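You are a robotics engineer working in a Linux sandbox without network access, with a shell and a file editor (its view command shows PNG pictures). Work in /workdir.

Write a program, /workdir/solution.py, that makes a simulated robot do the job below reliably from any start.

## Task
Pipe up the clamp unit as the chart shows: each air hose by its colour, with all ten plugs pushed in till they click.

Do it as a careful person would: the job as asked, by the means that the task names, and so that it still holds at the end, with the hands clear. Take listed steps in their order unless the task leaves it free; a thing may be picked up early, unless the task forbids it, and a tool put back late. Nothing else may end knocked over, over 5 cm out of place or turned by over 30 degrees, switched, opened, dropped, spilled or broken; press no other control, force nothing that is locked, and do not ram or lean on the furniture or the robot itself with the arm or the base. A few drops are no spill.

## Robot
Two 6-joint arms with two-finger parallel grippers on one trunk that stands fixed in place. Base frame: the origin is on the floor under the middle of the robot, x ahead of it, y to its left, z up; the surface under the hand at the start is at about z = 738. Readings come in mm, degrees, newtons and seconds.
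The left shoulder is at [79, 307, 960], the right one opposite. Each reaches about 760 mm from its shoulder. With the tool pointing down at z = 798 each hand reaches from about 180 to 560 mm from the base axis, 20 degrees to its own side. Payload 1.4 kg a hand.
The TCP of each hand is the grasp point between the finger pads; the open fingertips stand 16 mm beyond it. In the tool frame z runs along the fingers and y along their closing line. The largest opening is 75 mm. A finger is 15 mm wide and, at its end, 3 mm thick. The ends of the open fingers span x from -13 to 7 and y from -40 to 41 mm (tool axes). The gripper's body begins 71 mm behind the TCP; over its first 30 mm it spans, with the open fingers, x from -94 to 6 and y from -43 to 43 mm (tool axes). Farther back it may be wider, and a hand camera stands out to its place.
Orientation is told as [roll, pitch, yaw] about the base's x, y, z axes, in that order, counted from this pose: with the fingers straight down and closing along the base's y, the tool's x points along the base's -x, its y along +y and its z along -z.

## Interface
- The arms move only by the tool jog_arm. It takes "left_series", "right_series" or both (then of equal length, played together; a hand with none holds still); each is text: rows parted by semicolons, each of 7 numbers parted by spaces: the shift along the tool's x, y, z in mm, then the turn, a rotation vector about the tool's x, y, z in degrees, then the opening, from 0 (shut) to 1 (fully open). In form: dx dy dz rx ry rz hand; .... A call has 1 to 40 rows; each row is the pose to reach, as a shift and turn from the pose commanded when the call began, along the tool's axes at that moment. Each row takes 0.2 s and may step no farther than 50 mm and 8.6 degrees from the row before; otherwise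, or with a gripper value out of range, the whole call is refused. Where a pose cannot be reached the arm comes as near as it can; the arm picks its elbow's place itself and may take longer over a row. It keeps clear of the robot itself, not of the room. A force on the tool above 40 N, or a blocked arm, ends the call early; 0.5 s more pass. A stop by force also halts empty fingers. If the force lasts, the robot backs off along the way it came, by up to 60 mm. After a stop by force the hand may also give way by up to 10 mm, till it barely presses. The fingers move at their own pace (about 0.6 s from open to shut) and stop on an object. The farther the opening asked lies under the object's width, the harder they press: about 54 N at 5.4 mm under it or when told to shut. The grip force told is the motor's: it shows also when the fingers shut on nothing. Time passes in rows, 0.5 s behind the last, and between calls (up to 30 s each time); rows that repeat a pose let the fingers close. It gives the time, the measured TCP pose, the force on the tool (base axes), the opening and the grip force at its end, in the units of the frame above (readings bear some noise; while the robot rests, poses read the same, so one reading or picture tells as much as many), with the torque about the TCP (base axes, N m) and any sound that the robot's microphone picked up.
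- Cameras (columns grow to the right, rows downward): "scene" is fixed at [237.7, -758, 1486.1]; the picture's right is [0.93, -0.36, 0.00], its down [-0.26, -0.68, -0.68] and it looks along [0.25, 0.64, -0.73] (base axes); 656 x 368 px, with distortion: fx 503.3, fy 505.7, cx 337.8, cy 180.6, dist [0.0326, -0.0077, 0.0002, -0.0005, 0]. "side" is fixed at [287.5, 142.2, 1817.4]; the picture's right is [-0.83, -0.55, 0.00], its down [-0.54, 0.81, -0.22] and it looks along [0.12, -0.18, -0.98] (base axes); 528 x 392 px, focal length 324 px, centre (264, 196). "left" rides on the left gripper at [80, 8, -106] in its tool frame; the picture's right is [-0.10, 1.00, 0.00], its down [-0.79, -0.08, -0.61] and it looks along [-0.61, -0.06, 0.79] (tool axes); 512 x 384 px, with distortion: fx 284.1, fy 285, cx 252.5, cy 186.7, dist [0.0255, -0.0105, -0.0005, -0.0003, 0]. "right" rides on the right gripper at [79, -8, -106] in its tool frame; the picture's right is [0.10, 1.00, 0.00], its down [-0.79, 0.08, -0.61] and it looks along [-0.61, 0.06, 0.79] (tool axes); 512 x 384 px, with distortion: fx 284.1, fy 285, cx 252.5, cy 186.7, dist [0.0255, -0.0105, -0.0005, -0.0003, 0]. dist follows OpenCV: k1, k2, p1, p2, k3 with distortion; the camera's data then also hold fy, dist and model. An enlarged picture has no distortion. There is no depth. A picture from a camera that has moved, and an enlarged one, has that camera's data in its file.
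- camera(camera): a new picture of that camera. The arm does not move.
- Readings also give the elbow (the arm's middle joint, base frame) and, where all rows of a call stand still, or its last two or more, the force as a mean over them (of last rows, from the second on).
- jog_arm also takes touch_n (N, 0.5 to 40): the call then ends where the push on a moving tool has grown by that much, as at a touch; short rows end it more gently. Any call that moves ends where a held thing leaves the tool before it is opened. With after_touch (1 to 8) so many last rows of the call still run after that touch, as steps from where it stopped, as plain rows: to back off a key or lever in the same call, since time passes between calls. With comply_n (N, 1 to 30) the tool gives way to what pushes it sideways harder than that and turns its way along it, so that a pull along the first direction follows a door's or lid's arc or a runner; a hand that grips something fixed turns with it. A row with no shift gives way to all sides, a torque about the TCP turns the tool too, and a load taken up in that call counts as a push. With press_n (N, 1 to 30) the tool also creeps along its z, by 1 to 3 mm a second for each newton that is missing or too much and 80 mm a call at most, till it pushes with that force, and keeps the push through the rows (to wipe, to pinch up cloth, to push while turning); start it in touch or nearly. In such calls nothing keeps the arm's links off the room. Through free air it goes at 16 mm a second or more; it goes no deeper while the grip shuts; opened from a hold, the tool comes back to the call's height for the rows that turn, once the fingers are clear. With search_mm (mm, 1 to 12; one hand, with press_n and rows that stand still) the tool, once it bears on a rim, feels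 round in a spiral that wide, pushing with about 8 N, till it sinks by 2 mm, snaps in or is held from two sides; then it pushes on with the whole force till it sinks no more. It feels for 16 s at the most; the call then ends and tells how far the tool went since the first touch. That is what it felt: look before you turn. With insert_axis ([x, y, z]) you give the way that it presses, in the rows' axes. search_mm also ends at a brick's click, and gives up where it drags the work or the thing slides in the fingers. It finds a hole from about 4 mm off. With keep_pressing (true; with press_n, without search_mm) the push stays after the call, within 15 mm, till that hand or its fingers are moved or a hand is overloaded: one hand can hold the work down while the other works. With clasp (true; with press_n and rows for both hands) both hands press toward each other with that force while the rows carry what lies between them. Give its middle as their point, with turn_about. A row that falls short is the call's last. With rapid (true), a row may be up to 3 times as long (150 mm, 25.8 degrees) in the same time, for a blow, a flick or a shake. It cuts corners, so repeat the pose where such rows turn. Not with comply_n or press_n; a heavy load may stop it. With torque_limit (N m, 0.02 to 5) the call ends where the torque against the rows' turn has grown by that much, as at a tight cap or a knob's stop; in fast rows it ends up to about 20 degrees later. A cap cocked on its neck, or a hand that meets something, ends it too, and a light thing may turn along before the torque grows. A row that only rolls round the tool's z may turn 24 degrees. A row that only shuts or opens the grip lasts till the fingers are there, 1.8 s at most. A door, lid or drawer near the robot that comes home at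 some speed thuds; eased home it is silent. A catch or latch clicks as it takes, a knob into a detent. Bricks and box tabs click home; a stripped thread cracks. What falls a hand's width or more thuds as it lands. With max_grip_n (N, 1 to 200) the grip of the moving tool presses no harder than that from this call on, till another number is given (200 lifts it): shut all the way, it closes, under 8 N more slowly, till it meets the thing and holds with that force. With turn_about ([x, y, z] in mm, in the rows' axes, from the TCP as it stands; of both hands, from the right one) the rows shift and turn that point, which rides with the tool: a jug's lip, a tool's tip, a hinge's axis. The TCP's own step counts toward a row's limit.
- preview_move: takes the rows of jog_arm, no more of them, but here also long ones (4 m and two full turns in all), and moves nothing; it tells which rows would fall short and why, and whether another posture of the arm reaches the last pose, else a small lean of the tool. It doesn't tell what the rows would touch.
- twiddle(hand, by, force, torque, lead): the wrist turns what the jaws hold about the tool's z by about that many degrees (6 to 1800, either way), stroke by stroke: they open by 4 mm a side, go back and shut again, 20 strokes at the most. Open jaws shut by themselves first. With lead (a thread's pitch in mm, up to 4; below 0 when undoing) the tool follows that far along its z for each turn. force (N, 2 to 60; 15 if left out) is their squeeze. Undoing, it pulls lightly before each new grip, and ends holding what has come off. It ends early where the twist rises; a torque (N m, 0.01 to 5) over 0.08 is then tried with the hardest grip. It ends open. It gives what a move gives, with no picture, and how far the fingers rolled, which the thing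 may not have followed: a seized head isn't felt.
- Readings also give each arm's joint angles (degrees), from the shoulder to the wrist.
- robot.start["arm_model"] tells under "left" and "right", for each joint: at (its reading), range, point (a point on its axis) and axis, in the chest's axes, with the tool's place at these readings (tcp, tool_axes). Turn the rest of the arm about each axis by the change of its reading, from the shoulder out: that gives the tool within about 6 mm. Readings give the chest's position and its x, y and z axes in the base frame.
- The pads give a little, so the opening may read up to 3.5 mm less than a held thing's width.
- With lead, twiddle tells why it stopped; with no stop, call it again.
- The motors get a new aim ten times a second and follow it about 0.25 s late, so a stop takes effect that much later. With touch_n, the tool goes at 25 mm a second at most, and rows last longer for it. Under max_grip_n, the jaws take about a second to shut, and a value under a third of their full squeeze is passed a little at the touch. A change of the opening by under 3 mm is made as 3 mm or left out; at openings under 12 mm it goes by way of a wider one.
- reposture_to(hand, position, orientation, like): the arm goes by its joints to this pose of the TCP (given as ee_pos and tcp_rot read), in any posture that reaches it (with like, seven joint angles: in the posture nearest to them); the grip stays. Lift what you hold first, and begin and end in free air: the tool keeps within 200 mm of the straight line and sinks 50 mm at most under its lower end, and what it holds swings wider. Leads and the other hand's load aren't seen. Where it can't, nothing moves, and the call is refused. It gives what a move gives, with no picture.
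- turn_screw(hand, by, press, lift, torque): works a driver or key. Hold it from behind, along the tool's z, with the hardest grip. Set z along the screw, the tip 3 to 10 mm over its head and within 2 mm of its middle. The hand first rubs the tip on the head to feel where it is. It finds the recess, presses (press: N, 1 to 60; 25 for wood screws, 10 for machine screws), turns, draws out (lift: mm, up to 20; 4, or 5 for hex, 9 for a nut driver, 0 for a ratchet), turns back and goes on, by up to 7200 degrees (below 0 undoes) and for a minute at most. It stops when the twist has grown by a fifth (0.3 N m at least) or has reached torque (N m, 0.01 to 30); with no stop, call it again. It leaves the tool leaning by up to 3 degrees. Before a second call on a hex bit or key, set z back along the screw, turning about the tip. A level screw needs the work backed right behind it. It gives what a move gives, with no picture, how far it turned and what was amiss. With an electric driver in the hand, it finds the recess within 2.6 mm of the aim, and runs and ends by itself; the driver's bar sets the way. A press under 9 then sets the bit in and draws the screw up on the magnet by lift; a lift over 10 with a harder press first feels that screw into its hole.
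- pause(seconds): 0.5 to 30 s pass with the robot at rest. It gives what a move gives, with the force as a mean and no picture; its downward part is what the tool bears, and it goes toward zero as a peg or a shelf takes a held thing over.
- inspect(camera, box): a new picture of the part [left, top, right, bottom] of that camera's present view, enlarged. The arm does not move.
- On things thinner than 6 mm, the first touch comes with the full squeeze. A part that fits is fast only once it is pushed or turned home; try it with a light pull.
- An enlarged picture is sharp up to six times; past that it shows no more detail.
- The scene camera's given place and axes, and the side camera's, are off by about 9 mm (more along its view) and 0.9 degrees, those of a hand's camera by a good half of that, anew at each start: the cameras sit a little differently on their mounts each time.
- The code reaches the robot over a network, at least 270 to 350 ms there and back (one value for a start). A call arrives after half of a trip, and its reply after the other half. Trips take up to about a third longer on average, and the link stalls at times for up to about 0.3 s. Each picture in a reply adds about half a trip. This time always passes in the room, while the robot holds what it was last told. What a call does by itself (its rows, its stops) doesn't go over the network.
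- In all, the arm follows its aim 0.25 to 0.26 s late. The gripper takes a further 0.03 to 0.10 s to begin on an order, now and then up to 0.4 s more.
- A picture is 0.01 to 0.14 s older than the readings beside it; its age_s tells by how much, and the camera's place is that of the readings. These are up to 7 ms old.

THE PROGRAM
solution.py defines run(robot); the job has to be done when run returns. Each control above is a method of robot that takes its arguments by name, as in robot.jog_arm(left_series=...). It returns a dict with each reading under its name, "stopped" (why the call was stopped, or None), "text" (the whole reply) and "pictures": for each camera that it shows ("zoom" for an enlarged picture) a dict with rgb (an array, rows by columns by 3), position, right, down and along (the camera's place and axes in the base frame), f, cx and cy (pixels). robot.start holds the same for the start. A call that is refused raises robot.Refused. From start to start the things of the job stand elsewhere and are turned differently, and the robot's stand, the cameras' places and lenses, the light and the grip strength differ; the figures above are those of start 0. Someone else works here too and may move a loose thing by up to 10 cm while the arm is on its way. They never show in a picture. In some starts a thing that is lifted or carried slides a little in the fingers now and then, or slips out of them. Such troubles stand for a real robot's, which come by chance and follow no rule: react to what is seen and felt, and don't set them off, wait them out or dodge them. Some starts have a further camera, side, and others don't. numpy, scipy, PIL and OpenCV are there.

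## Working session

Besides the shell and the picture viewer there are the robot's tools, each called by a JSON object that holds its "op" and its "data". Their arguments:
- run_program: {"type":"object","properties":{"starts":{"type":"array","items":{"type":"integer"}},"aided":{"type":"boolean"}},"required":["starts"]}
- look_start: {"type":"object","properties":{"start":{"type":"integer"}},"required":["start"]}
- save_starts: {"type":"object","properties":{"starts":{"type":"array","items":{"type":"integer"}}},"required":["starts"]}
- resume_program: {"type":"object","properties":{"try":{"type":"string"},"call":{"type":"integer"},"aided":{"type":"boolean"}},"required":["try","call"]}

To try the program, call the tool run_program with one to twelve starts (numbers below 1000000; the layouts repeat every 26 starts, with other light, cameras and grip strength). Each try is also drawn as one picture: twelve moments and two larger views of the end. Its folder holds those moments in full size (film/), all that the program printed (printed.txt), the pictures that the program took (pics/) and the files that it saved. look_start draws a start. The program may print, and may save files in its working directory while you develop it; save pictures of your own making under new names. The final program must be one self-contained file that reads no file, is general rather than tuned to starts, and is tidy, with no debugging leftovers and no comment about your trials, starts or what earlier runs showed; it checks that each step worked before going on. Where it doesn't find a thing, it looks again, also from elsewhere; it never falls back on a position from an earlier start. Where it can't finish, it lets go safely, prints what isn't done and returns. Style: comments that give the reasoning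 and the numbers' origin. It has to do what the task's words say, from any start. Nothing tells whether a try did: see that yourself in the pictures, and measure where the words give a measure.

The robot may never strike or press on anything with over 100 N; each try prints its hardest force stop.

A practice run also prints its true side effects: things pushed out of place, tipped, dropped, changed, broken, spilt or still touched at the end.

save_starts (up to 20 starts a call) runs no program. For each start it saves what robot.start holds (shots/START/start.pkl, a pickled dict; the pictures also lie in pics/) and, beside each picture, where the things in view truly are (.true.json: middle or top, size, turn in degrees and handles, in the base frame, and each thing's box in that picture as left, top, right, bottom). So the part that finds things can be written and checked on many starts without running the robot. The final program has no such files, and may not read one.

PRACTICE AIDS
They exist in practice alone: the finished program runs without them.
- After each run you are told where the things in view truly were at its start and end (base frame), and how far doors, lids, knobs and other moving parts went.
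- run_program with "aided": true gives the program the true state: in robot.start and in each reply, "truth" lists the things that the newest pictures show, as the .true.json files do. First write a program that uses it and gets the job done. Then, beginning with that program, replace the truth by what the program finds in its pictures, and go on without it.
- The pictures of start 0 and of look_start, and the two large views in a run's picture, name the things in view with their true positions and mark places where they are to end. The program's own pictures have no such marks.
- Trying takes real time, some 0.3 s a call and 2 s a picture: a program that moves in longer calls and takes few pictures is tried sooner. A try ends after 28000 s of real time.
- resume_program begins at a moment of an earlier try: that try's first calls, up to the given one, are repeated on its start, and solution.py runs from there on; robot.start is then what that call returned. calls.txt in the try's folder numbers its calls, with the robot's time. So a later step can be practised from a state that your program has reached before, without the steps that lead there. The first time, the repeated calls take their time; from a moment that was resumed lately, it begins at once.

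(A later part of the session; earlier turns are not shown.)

View /workdir/v/a.png

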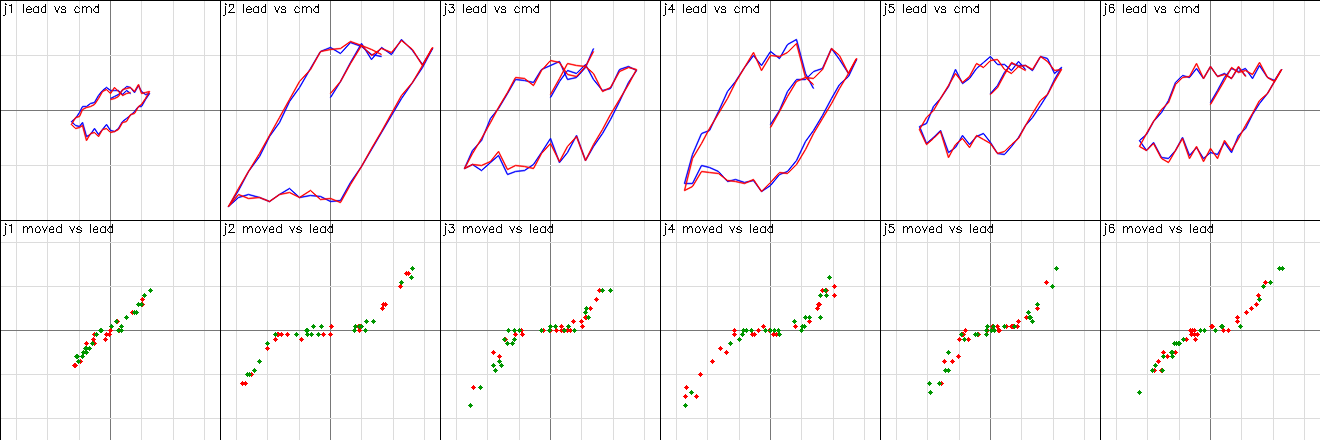

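```bash
cd /workdir; ls; wc -l src/*; cat src/a_head.py src/b_kin.py src/c_view.py
```

```text
build.py
dev
mont.py
pics
runs
shots
solution.py
src
start0
v
   91 src/a_head.py
   69 src/b_kin.py
  183 src/c_view.py
  272 src/d_plug.py
  189 src/e_arm.py
  214 src/f_world.py
   71 src/g_plan.py
  378 src/h_job.py
 1467 total
"""Pipe up the clamp unit: five air hoses, ten push-in plugs.

Each arm first calibrates its joints and its hand camera against the labels and
port holes of the unit. All further work is done in the unit's own frame. A plug
is taken from the side, so that the hand camera sees its nipple in profile; it is
measured in the fingers, set into its port by eye and pushed until it snaps in.

Lengths are in mm, angles in degrees and forces in N, unless a comment says otherwise.
"""
import functools
import itertools

import cv2
import numpy as np
from scipy.optimize import least_squares
from scipy.spatial.transform import Rotation

# ---------------------------------------------------------------------------
# The unit. Its frame has the origin on the table under port P, x away from the
# robot, y to the left and z up. The sizes were measured by photogrammetry.
# ---------------------------------------------------------------------------
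PORTS = {"1": (0, 92), "2": (0, 46), "P": (0, 0), "3": (0, -46), "4": (0, -92),
         "CLAMP A": (75, 235), "CLAMP B": (75, 135), "OUT": (87, 35),
         "FEED A": (75, -135), "FEED B": (75, -235)}
PORT_TOP, BLOCK_TOP, PLATE_TOP = 38.3, 25.1, 4.1
KNOB = (82, -36, 35.6)

# What the chart says, the port of the back row first.
CHART = {"black": ("OUT", "P"), "red": ("CLAMP B", "2"), "blue": ("CLAMP A", "1"),
         "yellow": ("FEED A", "3"), "green": ("FEED B", "4")}

# White labels: centre, then half the size along x and y.
LABELS = ([((-27, y, BLOCK_TOP), (8.5, 8)) for y in (92, 46, 0, -46, -92)]
          + [((52.5, y, BLOCK_TOP), (8.5, 8)) for y in (235, 135, -135, -235)]
          + [((64.5, 35, BLOCK_TOP), (8.5, 15))]
          + [((17, y, PLATE_TOP), (10, 35)) for y in (195, -195)])
HOLE_RADIUS = 4.3

UP = np.array([0.0, 0.0, 1.0])


def port_top(name):
    return np.array([*PORTS[name], PORT_TOP])


# ---------------------------------------------------------------------------
# Small geometry. Everything takes stacks of vectors or matrices as well.
# ---------------------------------------------------------------------------
def norm(v):
    return np.linalg.norm(v, axis=-1)


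def unit(v):
    v = np.asarray(v, float)
    return v / np.maximum(norm(v), 1e-9)[..., None]


def apply(R, v):
    return np.einsum("...ij,...j->...i", R, v)


def turn(vector):
    """Rotation matrix of a rotation vector in degrees."""
    vector = np.asarray(vector, float)
    flat = Rotation.from_rotvec(vector.reshape(-1, 3), degrees=True).as_matrix()
    return flat.reshape(vector.shape + (3,))


def turn_vector(R):
    return Rotation.from_matrix(R).as_rotvec(degrees=True)


def about(axis, angle):
    """Rotation matrix about the coordinate axis 0, 1 or 2; the angle is in radians."""
    c, s = np.cos(angle), np.sin(angle)
    i, j = (axis + 1) % 3, (axis + 2) % 3
    R = np.zeros(np.shape(angle) + (3, 3))
    R[..., axis, axis] = 1
    R[..., i, i], R[..., i, j], R[..., j, i], R[..., j, j] = c, -s, s, c
    return R


def angle_between(a, b):
    return np.degrees(np.arccos(np.clip(np.sum(unit(a) * unit(b), -1), -1, 1)))


def grid(*axes):
    """All combinations of the given values, one flat array for each axis."""
    return [a.ravel().astype(float) for a in np.meshgrid(*axes, indexing="ij")]


# ---------------------------------------------------------------------------
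# Kinematics in the base frame. The lengths and ranges are those of arm_model.
# ---------------------------------------------------------------------------
BASE_AXIS = np.array([60.0, -300.0, 960.2])        # right arm; the left one is its mirror image
SHOULDER, UPPER_ARM, FOREARM, WRIST = 20.0, 264.0, np.array([-60.0, 0, 245.0]), 74.2
HAND = np.array([44.0, 0, 166.1])
JOINT_LOW = np.array([-148, -88, 2, -88, 2, -118.0])
JOINT_HIGH = np.array([173, 118, 175, 88, 178, 118.0])
TOOL_DOWN = np.diag([-1.0, 1.0, -1.0])              # the tool's axes at roll = pitch = yaw = 0


def forward(sign, q):
    """TCP, tool axes, and a point on and the direction of each joint's axis.

    sign is 1 for the right arm and -1 for the left one."""
    a = np.moveaxis(np.radians(q), -1, 0)
    R1 = about(2, sign * a[0])
    R2, R3, R4 = (R1 @ about(1, angle) for angle in np.cumsum(a[1:4], 0))
    R5 = R4 @ about(0, sign * (a[4] - np.pi / 2))
    R6 = R5 @ about(2, sign * a[5])
    base = np.broadcast_to(BASE_AXIS * [1, sign, 1], R1.shape[:-1])
    shoulder = base + SHOULDER * R1[..., 0]
    elbow = shoulder + UPPER_ARM * R2[..., 2]
    wrist = elbow + R3 @ FOREARM
    knuckle = wrist + WRIST * R4[..., 2]
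    points = np.stack([base, shoulder, elbow, wrist, knuckle, knuckle], -2)
    axes = np.stack([sign * R1[..., 2], R1[..., 1], R1[..., 1], R1[..., 1],
                     sign * R5[..., 0], sign * R6[..., 2]], -2)
    return knuckle + R6 @ HAND, R6, points, axes


def inverse(sign, p, R):
    """Joint angles with the elbow up; not a number where the pose is out of reach."""
    w = p - R @ HAND - BASE_AXIS * [1, sign, 1]
    azimuth = np.arctan2(w[..., 1], w[..., 0])
    M = about(2, -azimuth) @ R
    pitch = np.arctan2(M[..., 0, 2], M[..., 2, 2]) % (2 * np.pi)
    swing = -np.arcsin(np.clip(M[..., 1, 2], -1, 1))
    N = about(0, -swing) @ about(1, -pitch) @ M
    roll = np.arctan2(N[..., 1, 0], N[..., 0, 0])
    out = np.hypot(w[..., 0], w[..., 1]) - SHOULDER - WRIST * np.sin(pitch)
    high = w[..., 2] - WRIST * np.cos(pitch)
    fore, crook = norm(FOREARM), np.arctan2(-FOREARM[0], FOREARM[2])
    cosine = (out ** 2 + high ** 2 - UPPER_ARM ** 2 - fore ** 2) / (2 * UPPER_ARM * fore)
    bend = np.arccos(np.where(abs(cosine) <= 1, cosine, np.nan))
    lift = np.arctan2(out, high) - np.arctan2(fore * np.sin(bend), UPPER_ARM + fore * np.cos(bend))
    return np.degrees(np.stack([sign * azimuth, lift, bend + crook, pitch - lift - bend - crook,
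                                sign * swing + np.pi / 2, sign * roll], -1))


def levers(sign, q, point):
    """How a point of the tool moves with each joint, in mm per radian (6 x 3)."""
    p, R, points, axes = forward(sign, q)
    return np.cross(axes, (p + R @ point)[..., None, :] - points)


def gravity_torque(sign, q):
    """Torque of the arm's own weight at each joint in N m, from rough link masses in kg."""
    _, R, points, axes = forward(sign, q)
    shoulder, elbow, wrist, knuckle = (points[..., i, :] for i in range(1, 5))
    links = [(1.5, (shoulder + elbow) / 2), (1.0, (elbow + wrist) / 2), (0.5, knuckle),
             (0.4, knuckle + 35 * R[..., 2]), (0.7, knuckle + R @ np.array([12.0, 0, 95]))]
    torque = np.zeros(np.shape(q))
    for link, (mass, centre) in enumerate(links, 2):
        moment = np.cross(centre[..., None, :] - points, -9.81e-3 * mass * UP)
        torque[..., :link] += np.sum(moment * axes, -1)[..., :link]
    return torque


# ---------------------------------------------------------------------------
# Pictures, and finding the unit in them.
# ---------------------------------------------------------------------------
class View:
    """An undistorted picture with its camera: place p and axes R (right, down, along)."""

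    def __init__(self, rgb, f, centre, p, R):
        self.rgb, self.f, self.centre, self.p, self.R = rgb, f, np.asarray(centre, float), p, R
        self.tints = {}

    def smooth(self):
        return blur(self.rgb, 0.7)

    def moved(self, p, R):
        return View(self.rgb, self.f, self.centre, p, R)

    def project(self, points):
        local = (points - self.p) @ self.R
        return self.centre + self.f * local[..., :2] / np.maximum(local[..., 2:], 1.0)

    def ray(self, pixel):
        offset = (np.asarray(pixel, float) - self.centre) / self.f
        return unit(offset @ self.R[:, :2].T + self.R[:, 2])

    def shows(self, pixel, margin=0):
        size = np.array(self.rgb.shape[1::-1]) - 1
        return np.all((pixel >= margin) & (pixel <= size - margin), -1)

    def top_view(self, image, centre, half, step):
        """The image as seen from straight above on the level plane through centre."""
        xs, ys = (np.arange(-round(h / step), round(h / step) + 1) * step for h in half)
        points = np.stack(np.broadcast_arrays(xs[:, None], ys, 0.0), -1) + centre
        pixels = self.project(points)
        return lookup(image, pixels), points, self.shows(pixels)


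class Camera:
    """Takes enlarged pictures, which come without distortion. As made, it is posed in the base frame."""

    def __init__(self, robot, name):
        picture = robot.start["pictures"].get(name) or robot.camera(camera=name)["pictures"][name]
        self.robot, self.name = robot, name
        self.size = np.array(picture["rgb"].shape[1::-1], float)
        self.f, self.centre = picture["f"], [picture["cx"], picture["cy"]]
        self.p = np.array(picture["position"], float)
        self.R = turn(turn_vector(np.column_stack([picture["right"], picture["down"], picture["along"]])))

    def photo(self, target=None, span=None):
        """The whole picture, or the part that shows span mm round the target."""
        box = np.r_[0, 0, self.size]
        if target is not None:
            depth = max((target - self.p) @ self.R[:, 2], 50)
            size = self.size * np.clip(span * self.f / depth / self.size[1], 1 / 6, 1)
            middle = View(None, self.f, self.centre, self.p, self.R).project(target)
            corner = np.clip(middle - size / 2, 0, self.size - size)
            box = np.r_[corner, corner + size]
        picture = self.robot.inspect(camera=self.name, box=[int(round(b)) for b in box])["pictures"]["zoom"]
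        return View(np.ascontiguousarray(picture["rgb"]), picture["f"],
                    [picture["cx"] - 0.5, picture["cy"] - 0.5], self.p, self.R)


def lookup(image, pixels):
    """Bilinear samples of an image at an array of pixel places of any shape."""
    flat = pixels.reshape(-1, 2).astype(np.float32)
    padded = np.resize(flat, (len(flat) // 256 + 1, 256, 2))    # remap wants a small 2D map
    values = cv2.remap(image, padded, None, cv2.INTER_LINEAR, borderMode=cv2.BORDER_REPLICATE)
    return values.reshape(-1, *image.shape[2:])[:len(flat)].reshape(pixels.shape[:-1] + image.shape[2:])


def blur(image, sigma):
    return cv2.GaussianBlur(image.astype(np.float32), (0, 0), sigma)


def disc(radius):
    size = 2 * max(1, int(round(radius))) + 1
    return cv2.getStructuringElement(cv2.MORPH_ELLIPSE, (size, size))


def find_marks(view, reach):
    """Labels and port holes within reach mm of where the view expects them: points, pixels."""
    step = 0.5
    grey = view.rgb.min(2).astype(np.float32)
    marks = [(np.array(c, float), np.array(h, float), False) for c, h in LABELS]
    marks += [(port_top(name), np.full(2, HOLE_RADIUS), True) for name in PORTS]
    points, pixels = [], []
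    for centre, half, is_hole in marks:
        sight = view.p - centre
        if unit(sight)[2] < 0.4 or not view.shows(view.project(centre + np.outer([1, -1], [*half, 0])), 6).all():
            continue
        border = np.round(half) + (2 if is_hole else 3)
        x, y = np.meshgrid(*(np.arange(-b, b + step, step) for b in border), indexing="ij")
        patch = view.top_view(grey, centre, border + reach, step)[0]
        if is_hole:
            pattern = np.clip((np.hypot(x, y) - HOLE_RADIUS) / step + 0.5, 0, 1)
        else:                                       # wipe out the writing, leaving a white box
            pattern = np.clip(np.minimum(half[0] - abs(x), half[1] - abs(y)) / step + 0.5, 0, 1)
            patch = cv2.morphologyEx(patch, cv2.MORPH_CLOSE, disc(2 / step))
        pattern = blur(pattern, max(0.6, 0.6 * norm(sight) / view.f / step))
        match = cv2.matchTemplate(patch, pattern, cv2.TM_CCOEFF_NORMED)
        i, j = np.unravel_index(match.argmax(), match.shape)
        if match[i, j] < 0.75 or min(i, j) == 0 or max(i, j) == len(match) - 1:
            continue
        shift = np.array([i + vertex(*match[i - 1:i + 2, j]), j + vertex(*match[i, j - 1:j + 2])]) * step - reach
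        points.append(centre)
        pixels.append(view.project(centre + [*shift, 0]))
    return np.reshape(points, (-1, 3)), np.reshape(pixels, (-1, 2))


def vertex(before, peak, after):
    """Offset of the top of a parabola through three neighbouring samples."""
    return 0.5 * (after - before) / np.maximum(2 * peak - before - after, 1e-9)


def resect(view, points, pixels):
    """Move the camera so that the points fall on the pixels. Gives the view and each miss in mm.

    The camera's height and tilt are known to some 15 mm and 4 degrees even before calibration."""
    scale = norm(points - view.p)[:, None] / view.f

    def posed(x):
        return view.moved(view.p + x[:3], turn(x[3:]) @ view.R)

    def residual(x):
        return np.r_[((posed(x).project(points) - pixels) * scale).ravel(), x / [60, 60, 30, 8, 8, 20]]

    fit = least_squares(residual, np.zeros(6), loss="soft_l1", max_nfev=30)
    return posed(fit.x), norm(fit.fun[:-6].reshape(-1, 2))


def sight_marks(view, reach):
    """The view posed on the marks that it shows within reach mm, with their points and pixels; or None."""
    for reach in (reach, 4, 2):
        points, pixels = find_marks(view, reach)
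        if len(points) < 5:
            return None
        view, miss = resect(view, points, pixels)
    good = miss < 0.4 + 0.4 * norm(points - view.p) / view.f
    return (view, points[good], pixels[good]) if good.sum() >= 5 else None


def find_unit(view, table):
    """The same view posed in the unit's frame, or None. It comes posed in the base frame.

    Dark signs on white are picked out in a top view. Each pair of them is tried as a pair
    of the unit's labels, and the best guesses are checked on label edges and port holes."""
    step = 1.5
    grey = view.rgb.min(2).astype(np.float32)
    top, places, seen = view.top_view(grey, np.array([450, 0, table + BLOCK_TOP]), (380, 750), step)
    wiped = cv2.morphologyEx(top, cv2.MORPH_CLOSE, disc(4.5 / step))
    white = blur(wiped, 3 / step)
    signs = (blur(wiped - top, 3 / step) + 0.5 * (white - blur(wiped, 10 / step))) * white * seen
    peaks = np.argwhere((signs == cv2.dilate(signs, disc(12 / step))) & (signs > 0))
    peaks = peaks[np.argsort(-signs[tuple(peaks.T)])[:90]]
    if len(peaks) < 4:
        return None
    spots = places[tuple(peaks.T)]
    found = spots[:, 0] + 1j * spots[:, 1]           # complex numbers make turning a product
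    labels = np.array([centre for centre, _ in LABELS[:10]])
    model = labels[:, 0] + 1j * labels[:, 1]
    guesses = []
    for a, b in ((0, 2), (1, 3), (2, 4), (0, 4), (0, 6), (4, 7), (5, 6), (7, 8), (6, 7)):
        factor = (found[None] - found[:, None]) / (model[b] - model[a])
        i, j = np.nonzero((abs(abs(factor) - 1) < 0.2) & (abs(np.angle(factor)) < 1.35))
        guesses.append(found[i, None] + factor[i, j, None] * (model - model[a]))
    guesses = np.concatenate(guesses)
    gaps = abs(guesses[:, :, None] - found)
    best, best_count = None, 7                       # eight marks do not line up by chance
    for k in np.argsort(-np.exp(-(gaps.min(2) / 8) ** 2).sum(1))[:12]:
        hit = gaps[k].min(1) < 12
        factor = (guesses[k, 0] - guesses[k, 4]) / (model[0] - model[4])
        origin = guesses[k, 2] - factor * model[2]
        back = about(2, -np.angle(factor))
        posed = view.moved(back @ (view.p - [origin.real, origin.imag, table]), back @ view.R)
        posed = resect(posed, labels[hit], view.project(spots[gaps[k].argmin(1)[hit]]))[0]
        sighting = sight_marks(posed, 8)
        if sighting and len(sighting[1]) > best_count:
            best, best_count = sighting[0], len(sighting[1])
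        if best_count >= 16:
            break
    return best
```

```bash
cd /workdir; cat src/d_plug.py src/e_arm.py
```

```text
# ---------------------------------------------------------------------------
# Plugs in pictures. A plug's frame has its origin in the middle of the hexagon,
# where the fingers take it, z towards the hose and x through one of the corners.
# ---------------------------------------------------------------------------
TIP, COLLAR, BODY, SHOULDER_OF_PLUG, NECK, HOSE_END = -25.0, -12.0, -5.0, 14.0, 16.0, 22.0
CORNER_RADIUS, FLAT_RADIUS, NIPPLE_RADIUS, HOSE_RADIUS, HOSE_LENGTH = 9.0, 7.8, 3.75, 3.0, 280.0
# Hue, its tolerance and the least saturation. The table has brass's hue, but a saturation under 0.5.
PAINTS = {"red": (2, 20, 0.40), "brass": (42, 24, 0.50), "yellow": (46, 17, 0.55),
          "green": (120, 35, 0.28), "blue": (221, 24, 0.22)}


class Plug:
    def __init__(self, colour, p, R, score=0.0):
        self.colour, self.p, self.R, self.score = colour, p, R, score

    @property
    def axis(self):
        return self.R[:, 2]

    def at(self, z):
        return self.p + np.multiply.outer(z, self.axis)

    def into(self, p, R):
        """The same plug told in the frame with this origin and these axes."""
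        return Plug(self.colour, (self.p - p) @ R, R.T @ self.R, self.score)

    def out_of(self, p, R):
        return Plug(self.colour, p + R @ self.p, R @ self.R, self.score)


def frame_round(axis, towards):
    """Axes with the given z, and x as near to the other direction as can be."""
    z = unit(axis)
    y = unit(np.cross(z, towards))
    return np.stack([np.cross(y, z), y, np.broadcast_to(z, y.shape)], -1)


def tint(view, colour):
    """For each pixel, from 0 to 1, how far it has this colour."""
    if colour not in view.tints:
        hue, saturation, value = cv2.split(cv2.cvtColor(blur(view.rgb, 0.6), cv2.COLOR_RGB2HSV))
        chroma = saturation * value
        if colour == "black":                               # mid grey where it mirrors a lamp
            share = np.clip((130 - value) / 65, 0, 1) * np.clip((30 - chroma) / 12, 0, 1)
        else:
            middle, tolerance, least = PAINTS[colour]
            glare = (value > 235) & (abs(hue - 55) < 8)     # brass then turns pale lemon
            share = (np.clip((tolerance - abs((hue - middle + 180) % 360 - 180)) / 8, 0, 1)
                     * np.clip((chroma / (value + 5) + 0.3 * glare - least) / 0.11, 0, 1))
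        view.tints[colour] = cv2.morphologyEx(share.astype(np.float32), cv2.MORPH_CLOSE, disc(1))
    return view.tints[colour]


def colour_match(view, colour, distance):
    """A function that tells, from 0 to 1, how well plugs at p with these axes fit the picture's colours."""
    sigma = max(0.5, 0.6 * view.f / distance)
    own, brass = tint(view, colour), tint(view, "brass")
    layers = blur(np.dstack([own, brass]), sigma)
    # Each patch: heights, offsets across, the radius it lies on, then weights for own colour and brass.
    patches = [((-3.5, 0.5, 4.5, 8.5, 12.5), (-6.8, -3, 3, 6.8), 8.3, (0.40, 0)),
               ((-10.7, -8.5, -6.3), (-6.8, -3, 0, 3, 6.8), 8.3, (0, 0.40)),
               ((18, 22, 26, 30), (-1.5, 1.5), 0, (0.20, 0)),
               ((-3, 2, 7, 12), (-10.5, 10.5), 0, (-0.15, 0)),
               ((19, 23), (-7.5, 7.5), 0, (-0.15, 0)),
               ((-11, -8.5, -6), (-10.5, 10.5), 0, (0, -0.15)),
               ((-16,), (-7.5, 7.5), 0, (-0.05, -0.10)),
               ((-19, -23), (-2, 2), 0, (-0.05, -0.20))]
    samples = np.array([(z, across, np.sqrt(max(radius ** 2 - across ** 2, 0)), *np.divide(weights, len(zs) * len(ys)))
                        for zs, ys, radius, weights in patches for z in zs for across in ys])

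    def match(p, axis):
        points = p[..., None, :] + samples[:, 2::-1] @ np.swapaxes(frame_round(axis, view.p - p), -1, -2)
        pixels = view.project(points)
        return np.einsum("...ij,ij,...i->...", lookup(layers, pixels), samples[:, 3:], view.shows(pixels))

    return match


def rough_fit(view, colour, places, axes, scatter, prior):
    """The best colour match near these guesses, by scattering new ones ever more closely round the best."""
    rng = np.random.default_rng(0)
    match = colour_match(view, colour, norm(places[0] - view.p))
    sight = unit(places[0] - view.p)
    places, axes = places[:, None], axes[:, None]
    for size, kept in ((1, 40), (0.7, 16), (0.5, 8), (0.35, 4), (0.25, 3), (0.15, 2), (0.1, 1), (0.06, 1)):
        noise = rng.normal(size=(len(axes), max(12, 400 // len(axes)), 7)) * size
        noise[:, 0] = 0
        places = places + scatter * noise[..., :3] + 2 * scatter * noise[..., 3:4] * sight
        axes = unit(axes + 0.25 * noise[..., 4:])
        score = match(places, axes) - 0.03 * np.log1p((prior(places, axes) ** 2).sum(-1))
        rows = np.argsort(-score.max(1))[:kept]
        best = rows, score[rows].argmax(1)
        places, axes = places[best][:, None], axes[best][:, None]
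    p, axis = places[0, 0], axes[0, 0]
    return Plug(colour, p, frame_round(axis, view.p - p), match(p, axis))


def hexagon_edges(eye, radius, lengthwise, rings):
    """Points on those edges of a hexagonal prism that the eye sees, each with the edge's direction."""
    angles = np.radians(np.arange(7) * 60)
    corners = radius * np.c_[np.cos(angles), np.sin(angles), np.zeros(7)]
    middles = (corners[:-1] + corners[1:]) / 2
    facing = np.sum(unit(middles) * unit(eye - middles), 1)
    edges = []
    for k in range(6):
        if max(facing[k], facing[k - 1]) > 0:
            edges += [(corners[k] + z * UP, UP) for z in lengthwise]
        if facing[k] > 0.15:
            side = corners[k + 1] - corners[k]
            edges += [(corners[k] + share * side + z * UP, unit(side)) for z in rings for share in (0.2, 0.4, 0.6, 0.8)]
    return edges


def round_edges(eye, profile):
    """The same for the two outlines of a turned part, given as heights and radii."""
    out, edges = unit(eye * [1, 1, 0]), []
    for z, radius in profile:
        cosine = min(radius / norm(eye[:2]), 1)
        edges += [(radius * (cosine * out + side * np.sqrt(1 - cosine ** 2) * np.cross(UP, out)) + z * UP, UP)
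                  for side in (-1, 1)]
    return edges


def plug_edges(eye):
    lengthwise = np.r_[np.linspace(COLLAR + 1, BODY - 1, 5), np.linspace(BODY + 1.5, SHOULDER_OF_PLUG - 1.5, 7)]
    return (hexagon_edges(eye, CORNER_RADIUS, lengthwise, (COLLAR, BODY, SHOULDER_OF_PLUG))
            + round_edges(eye, [(z, NIPPLE_RADIUS) for z in (-22.3, -21, -19.7, -14.3, -13.2)])
            + round_edges(eye, [(18, 4.53), (19.5, 4.33), (21, 4.13)]))


def find_edges(view, points, directions, reach):
    """The clearest edge across each point, within reach mm: its pixel, its normal and its contrast."""
    pixels = view.project(points)
    along = unit(view.project(points + 0.1 * directions) - pixels)
    normal = along[:, ::-1] * [1, -1]
    scale = view.f / norm(points[0] - view.p)
    count = int(np.ceil(reach * scale)) + 2
    steps = np.arange(-count - 1, count + 2)
    places = (pixels[:, None, None] + steps[:, None, None] * normal[:, None, None]
              + np.linspace(-0.5, 0.5, 5)[:, None] * scale * along[:, None, None])
    profile = lookup(view.smooth, places).mean(2)
    slope = norm(profile[:, 2:] - profile[:, :-2])
    inner = slope[:, 1:-1]
    peaks = (inner >= slope[:, :-2]) & (inner >= slope[:, 2:])
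    k = (peaks * np.sqrt(inner) * np.exp(-(steps[2:-2] / count) ** 2)).argmax(1)
    before, peak, after = (slope[np.arange(len(k)), k + i] for i in range(3))
    offset = steps[2:-2][k] + np.clip(vertex(before, peak, after), -1, 1)
    contrast = peak * peaks.any(1) * view.shows(pixels, count)
    return pixels + offset[:, None] * normal, normal, contrast


def edge_fit(view, p, R, edges, prior, reaches):
    """Move a model onto the picture's edges. Gives its pose and the share of its edges that were found."""
    probes = np.vstack([np.zeros(6), 0.01 * np.eye(6)])
    probe_turns = turn(probes[:, 3:])
    for reach in reaches:
        points, directions = np.transpose(edges((view.p - p) @ R), (1, 0, 2))
        pixels, normal, contrast = find_edges(view, p + points @ R.T, directions @ R.T, reach)
        trust = np.clip((contrast - 2) / 8, 0, 1)           # the grain alone makes edges of 2 grey levels
        tolerance = max(0.5, 0.25 * reach * view.f / norm(p - view.p))
        for widen in (3, 1.5, 1, 1):
            ps, Rs = p + probes[:, :3], probe_turns @ R
            misses = np.sum((view.project(ps[:, None] + points @ Rs.transpose(0, 2, 1)) - pixels) * normal, -1)
            weight = np.sqrt(trust) / (1 + (misses[0] / (widen * tolerance)) ** 2)
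            residuals = np.c_[misses * weight / (2 * tolerance), prior(ps, Rs[..., 2]), probes / 5]
            step = np.linalg.lstsq((residuals[1:] - residuals[0]).T / 0.01, -residuals[0], rcond=None)[0]
            p, R = p + step[:3], turn(step[3:]) @ R
    return p, R, np.mean(trust / (1 + (misses[0] / tolerance) ** 2))


def fine_fit(view, plug, prior):
    """Refine a rough pose on the hexagon's edges. Colour tells little about the roll, the lean
    towards the camera and the distance, so these are varied until the edges fit well."""
    rng = np.random.default_rng(0)
    match = colour_match(view, plug.colour, norm(plug.p - view.p))

    def attempt(start, roll=0, lean=0, slide=0, nearer=0, reaches=(2, 1.2, 0.7)):
        sight = unit(view.p - start.p)
        R = turn(lean * unit(np.cross(start.axis, sight))) @ start.R @ turn([0, 0, roll])
        p, R, found = edge_fit(view, start.at(slide) + nearer * sight, R, plug_edges, prior, reaches)
        odd = 0.01 * np.log1p((prior(p, R[:, 2]) ** 2).sum())
        return Plug(plug.colour, p, R, 0.6 * found + 0.4 * match(p, R[:, 2]) - odd)

    fits = [attempt(plug, roll) for roll in range(0, 60, 10)]
    for _ in range(4):
        best = max(fits, key=lambda fit: fit.score)
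        if best.score > 0.84:
            break
        fits += [attempt(start, *rng.normal(size=4) * [20, 14, 1.5, 5]) for start in [best] * 6 + [plug] * 3]
    return attempt(max(fits, key=lambda fit: fit.score), reaches=(0.7, 0.5, 0.4))


def resting(p, axis):
    """Prior of a loose plug: it mostly rests on the table or leans on the chart, and never tip upwards."""
    rise = axis[..., 2]
    flank = FLAT_RADIUS * np.sqrt(np.maximum(1 - rise ** 2, 0))
    lowest = p[..., 2] + np.minimum.reduce([TIP * rise - flank / 3, COLLAR * rise - flank, NECK * rise - flank])
    on_table = lowest / np.where(lowest > 0, 5, 1.5)
    on_chart = 3 + abs((p - [CHART_FOOT, 0, 0]) @ CHART_NORMAL) / 10
    return np.stack([np.minimum(on_table, on_chart), np.minimum(rise, 0) / 0.3], -1)


def all_directions(count):
    """Unit vectors spread evenly from straight up to a little under the level."""
    height = np.linspace(0.99, -0.25, count)
    angle = np.arange(count) * np.pi * (3 - np.sqrt(5))
    return np.c_[np.sqrt(1 - height ** 2) * np.cos(angle), np.sqrt(1 - height ** 2) * np.sin(angle), height]


def spot_plugs(view, colour, count):
    """Rough poses of what looks most like plugs of this colour: brass next to a thick blob of it."""
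    def depth_inside(mask):
        return cv2.distanceTransform(mask.astype(np.uint8), cv2.DIST_L2, 5).clip(0, 1e3) * mm

    pixels = np.dstack(np.indices(view.rgb.shape[:2])[::-1])
    rays = view.ray(pixels)
    distance = (view.p[2] - 12) / np.maximum(-rays[..., 2], 0.05)
    mm = distance / view.f
    blob = depth_inside(tint(view, colour) > 0.5)
    if colour == "yellow":                          # collar and body run together
        merit, offset = np.minimum(blob, 12) / 2 - 2, 0
    else:
        merit, offset = np.minimum(depth_inside(tint(view, "brass") > 0.4), 4) - 1, (COLLAR + BODY) / 2
        merit -= 0.4 * np.maximum(depth_inside(blob < 4.5) - 10, 0) + 0.05 * depth_inside(blob < 6).clip(0, 20) - 0.5
    merit *= np.all(abs((view.p + distance[..., None] * rays)[..., :2] - [250, 0]) < [380, 600], -1)
    for name in PORTS:                              # the ports' nuts are of brass as well
        nut = port_top(name) - 10 * UP
        merit[norm(pixels - view.project(nut)) * norm(nut - view.p) < 13 * view.f] = 0
    axes = all_directions(160)
    raised = np.maximum(0, np.arange(len(axes)) % 7 - 4) * 45.0
    plugs = []
    for _ in range(count):
        peak = np.unravel_index(merit.argmax(), merit.shape)
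        if merit[peak] <= 0:
            break
        merit[norm(pixels - pixels[peak]) * mm[peak] < 14] = 0
        places = view.p + np.outer(distance[peak] - raised, rays[peak]) - offset * axes
        plugs.append(rough_fit(view, colour, places, axes, 2.5, resting))
    return sorted(plugs, key=lambda plug: -plug.score)


def refit(view, plug, prior):
    """Find again a plug that should be within a few millimetres of the given pose."""
    rough = rough_fit(view, plug.colour, np.tile(plug.p, (30, 1)), np.tile(plug.axis, (30, 1)), 2.5, prior)
    rough.R = frame_round(rough.axis, plug.R[:, 0])
    return fine_fit(view, rough, prior)


def port_edges(eye):
    """The steel sleeve of a port, 20 wide and 7 high; the origin is the middle of its top."""
    edges = round_edges(eye, [(z, 10.0) for z in np.linspace(-6.3, -1.7, 7)])
    facing = np.arctan2(eye[1], eye[0])
    rims = [(9.1, 0, 0), (10.0, -7.0, 0)] + [(9.1, 0, np.pi)] * int(unit(eye)[2] > 0.03)
    for radius, z, side in rims:
        for angle in facing + side + np.linspace(-0.95, 0.95, 8):
            out = np.array([np.cos(angle), np.sin(angle), 0])
            edges.append((radius * out + z * UP, np.cross(UP, out)))
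    return edges


def find_port(view, expected):
    """The middle of a port's top, which calibration puts within some 2 mm of its place, and how well it fits."""
    def prior(p, axis):
        return np.concatenate([(p - expected) / 2, axis[..., :2] / 0.01], -1)

    across = unit(np.cross(UP, view.p - expected))
    fits = [edge_fit(view, expected + aside * across + up * UP, np.eye(3), port_edges, prior, (1.5, 0.7))
            for aside, up in zip(*grid((0, -2.5, 2.5), (0, -2.5, 2.5)))]
    p, R, _ = max(fits, key=lambda fit: fit[2] - 0.003 * norm(fit[0] - expected) ** 2)
    return edge_fit(view, p, R, port_edges, prior, (0.5, 0.4))[::2]


# ---------------------------------------------------------------------------
# An arm: its calibration and its motion.
# ---------------------------------------------------------------------------
class Trouble(Exception):
    """A step did not work out; the caller looks again and tries another way."""


class Calibration:
    """Ties an arm's joint readings and its camera to the unit's frame.

    The spreads and the droop below come from one common fit to many such calibrations."""

    # What is fitted, each with its spread: the unit's place and turn, the joints' zeros,
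    # and the camera's shift and turn on its mount.
    SPREAD = np.r_[300, 300, 15, 0.3, 0.25, 60, 0.01, 0.2, 0.25, 2.2, 1.4, 1.8, 4.5, 4.5, 4.5, 0.3, 0.4, 0.1]
    MIDDLE, LEAN = np.array([350.0, 0, 738]), turn([0, 1, 0])      # the table, as the readings have it
    DROOP_PER_TORQUE = np.array([0, 0.035, 0.025, 0.05, 0.25, 0])
    SLACK = np.array([0, 0.32, 0.06, 0.29, 0.08, 0])               # taken up by the arm's weight
    PLAY = np.array([0.19, 0.09, 0.12, 0.28, 0.3, 0.21])           # left to chance at each stop

    def __init__(self, sign, camera_place, camera_axes):
        self.sign, self.nominal = sign, (camera_place, camera_axes)
        self.sightings = []
        self.use(np.zeros(len(self.SPREAD)))

    def use(self, x):
        self.x = x
        self.origin, self.axes = self.MIDDLE + x[:3], self.LEAN @ turn([*x[3:5], 0]) @ turn(x[5] * UP)
        self.camera_place = self.nominal[0] + x[12:15]
        self.camera_axes = turn(x[15:18]) @ self.nominal[1]

    def place_unit(self, in_base, in_unit):
        """Set the unit's place roughly from one view that is posed in both frames."""
        axes = in_base.R @ in_unit.R.T
        sight = axes @ -in_unit.p
        origin = in_base.p + sight * (self.MIDDLE[2] - in_base.p[2]) / sight[2]
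        self.use(np.r_[origin - self.MIDDLE, 0, 0, np.degrees(np.arctan2(axes[1, 0], axes[0, 0])), self.x[6:]])

    def joint_error(self, q):
        torque = gravity_torque(self.sign, q)
        return self.x[6:12] + self.DROOP_PER_TORQUE * torque + self.SLACK * np.tanh(torque / 0.2)

    def to_unit(self, points):
        return (points - self.origin) @ self.axes

    def tool(self, q):
        p, R, _, _ = forward(self.sign, q + self.joint_error(q))
        return self.to_unit(p), self.axes.T @ R

    def camera(self, q):
        p, R = self.tool(q)
        return p + R @ self.camera_place, R @ self.camera_axes

    def joints(self, p, R):
        """The readings at which the tool truly has this pose."""
        q = inverse(self.sign, p @ self.axes.T + self.origin, self.axes @ R)
        return q - self.joint_error(q - self.x[6:12])

    def add(self, q, view, points, pixels):
        """Take in that these points of the unit were seen at these pixels, and fit anew."""
        # A mark is found to 0.15 pixels; the play of the joints moves all marks of a view together.
        nudged = np.array([view.moved(*self.camera(q + nudge)).project(points).ravel()
                           for nudge in [np.zeros(6), *np.diag(self.PLAY)]])
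        play = nudged[1:] - nudged[0]
        weight = np.linalg.inv(np.linalg.cholesky(0.15 ** 2 * np.eye(pixels.size) + play.T @ play))
        self.sightings.append((q, view, points, pixels, weight))
        postures = np.array([sighting[0] for sighting in self.sightings])

        def residual(x):
            self.use(x)
            misses = [w @ (v.moved(p, R).project(marks) - seen).ravel()
                      for (_, v, marks, seen, w), p, R in zip(self.sightings, *self.camera(postures))]
            return np.concatenate([*misses, x / self.SPREAD])

        x = least_squares(residual, self.x, x_scale=self.SPREAD, max_nfev=10).x
        self.use(least_squares(residual, x, x_scale=self.SPREAD, loss="soft_l1", f_scale=2.5, max_nfev=15).x)


# A joint's torque per degree that it lags its command, in N m, and half its friction band.
STIFFNESS = np.radians([80, 80, 80, 10, 10, 10])
FRICTION = np.array([0.5, 1.3, 1.1, 1.1, 0.9, 0.9])
FULL_OPENING = 75.0
GRIP_POINT = np.array([-3.0, 0, 11.5])              # where a plug's axis passes between the pads


class Arm:
    """Drives one arm by joint angles and keeps track of the pose last commanded."""

    def __init__(self, robot, side, sounds):
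        self.robot, self.side, self.sounds = robot, side, sounds
        self.sign = 1 if side == "right" else -1
        self.read(robot.start)
        self.camera = Camera(robot, side)
        p, R = forward(self.sign, self.q)[:2]
        self.model = Calibration(self.sign, (self.camera.p - p) @ R, R.T @ self.camera.R)
        self.opening = min(self.width, FULL_OPENING)
        self.sag = np.array([0, 0.25, 0.35, 0, 0, 0])       # first guess; settle() learns it
        self.resync()

    def read(self, reply):
        axes = Rotation.from_euler("xyz", reply[self.side + "_tcp_rot"], degrees=True).as_matrix() @ TOOL_DOWN
        told = np.delete(np.array(reply[self.side + "_joint angles"], float), 2)    # the third is a dummy
        solved = inverse(self.sign, np.array(reply[self.side + "_ee_pos"], float), axes)
        self.q = solved if np.all(abs(solved - told) < 1) else told
        self.width = reply[self.side + "_grip_width"]
        self.force = np.array(reply[self.side + "_wrist_force"], float)
        self.heard = str(reply.get("heard") or "")
        if self.heard:
            self.sounds.append(self.heard)

    def resync(self):
        """Rows count from the commanded pose, which is never told: so command the present one."""
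        self.command = self.q.copy()
        p, R = forward(self.sign, self.command)[:2]
        angles = Rotation.from_matrix(R @ TOOL_DOWN).as_euler("xyz", degrees=True)
        try:
            self.read(self.robot.reposture_to(hand=self.side, position=p.tolist(), orientation=angles.tolist(),
                                              like=np.insert(self.command, 2, 0).tolist()))
        except self.robot.Refused:
            pass                                    # then the measured pose is the best guess

    def pose(self):
        return self.model.tool(self.q)

    def play(self, commands, rapid=False):
        """Send one row for each set of joint angles. False if the robot cut them short."""
        for first in range(0, len(commands), 40):
            part = np.array(commands[first:first + 40])
            p0, R0 = forward(self.sign, self.command)[:2]
            p, R = forward(self.sign, part)[:2]
            rows = np.c_[(p - p0) @ R0, turn_vector(R0.T @ R), np.full(len(part), self.opening / FULL_OPENING)]
            series = "; ".join(" ".join("%.3f" % value for value in row) for row in rows)
            reply = self.robot.jog_arm(**{self.side + "_series": series}, rapid=rapid)
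            self.read(reply)
            self.command = part[-1]
            if reply["stopped"] or "out of reach" in reply["text"]:
                self.resync()
                return False
        return True

    def spaced(self, waypoints, pace=1.0):
        """Rows through the waypoints, each within the 50 mm and 8.6 degrees that a row may take."""
        rows, last = [], self.command
        for q in waypoints:
            p, R = forward(self.sign, np.linspace(last, q, 11))[:2]
            steps = max(norm(np.diff(p, axis=0)).max() / 45,
                        norm(turn_vector(R[1:] @ R[:-1].transpose(0, 2, 1))).max() / 8)
            rows += list(np.linspace(last, q, int(10 * steps / pace) + 2)[1:])
            last = q
        return rows

    def move(self, waypoints, pace=1.0):
        """Go through joint waypoints. The command leads each joint by its friction."""
        commands, last = [], self.q
        for q in waypoints:
            lead = 0.8 * FRICTION * np.clip((q - last) / 0.3, -1, 1) - self.sag
            commands += [last + 0.05 * (q - last) + lead, q + lead]
            last = q
        rows = self.spaced(commands, pace)
        return self.play(rows + rows[-1:])

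    def tremor(self, q):
        """One friction band for each joint, signed so that together they hardly move the fingers."""
        choices = FRICTION * np.array(list(itertools.product((1, -1), repeat=6)))
        return choices[norm(choices @ levers(self.sign, q, GRIP_POINT)).argmin()]

    def settle(self, q, strength=1.8, swings=8, share=0.5, free=True):
        """Come to rest within about a millimetre of q, getting there in the given share of the time.

        Friction stops a joint up to a degree from its command. A fading tremor keeps the joints
        sliding to and fro about the aim, so that they end in the middle of their friction bands."""
        rows = np.arange(2 * swings)
        way = np.minimum(1, (rows + 1) / (share * len(rows)))[:, None]
        size = np.repeat(np.linspace(strength, 0.6, swings) * (-1) ** np.arange(swings), 2)[:, None]
        commands = self.q + way * (q - self.q) + size * self.tremor(q) - self.sag
        done = self.play([*commands, q - self.sag], rapid=True)
        if done and free:
            self.sag += 0.7 * np.clip(self.q - q, -0.6, 0.6)
        return done

    def grip(self, opening):
        self.opening = opening
        return self.play([self.command] * 2)

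    def photo(self, target=None, span=None):
        self.camera.p, self.camera.R = self.model.camera(self.q)
        return self.camera.photo(target, span)
```

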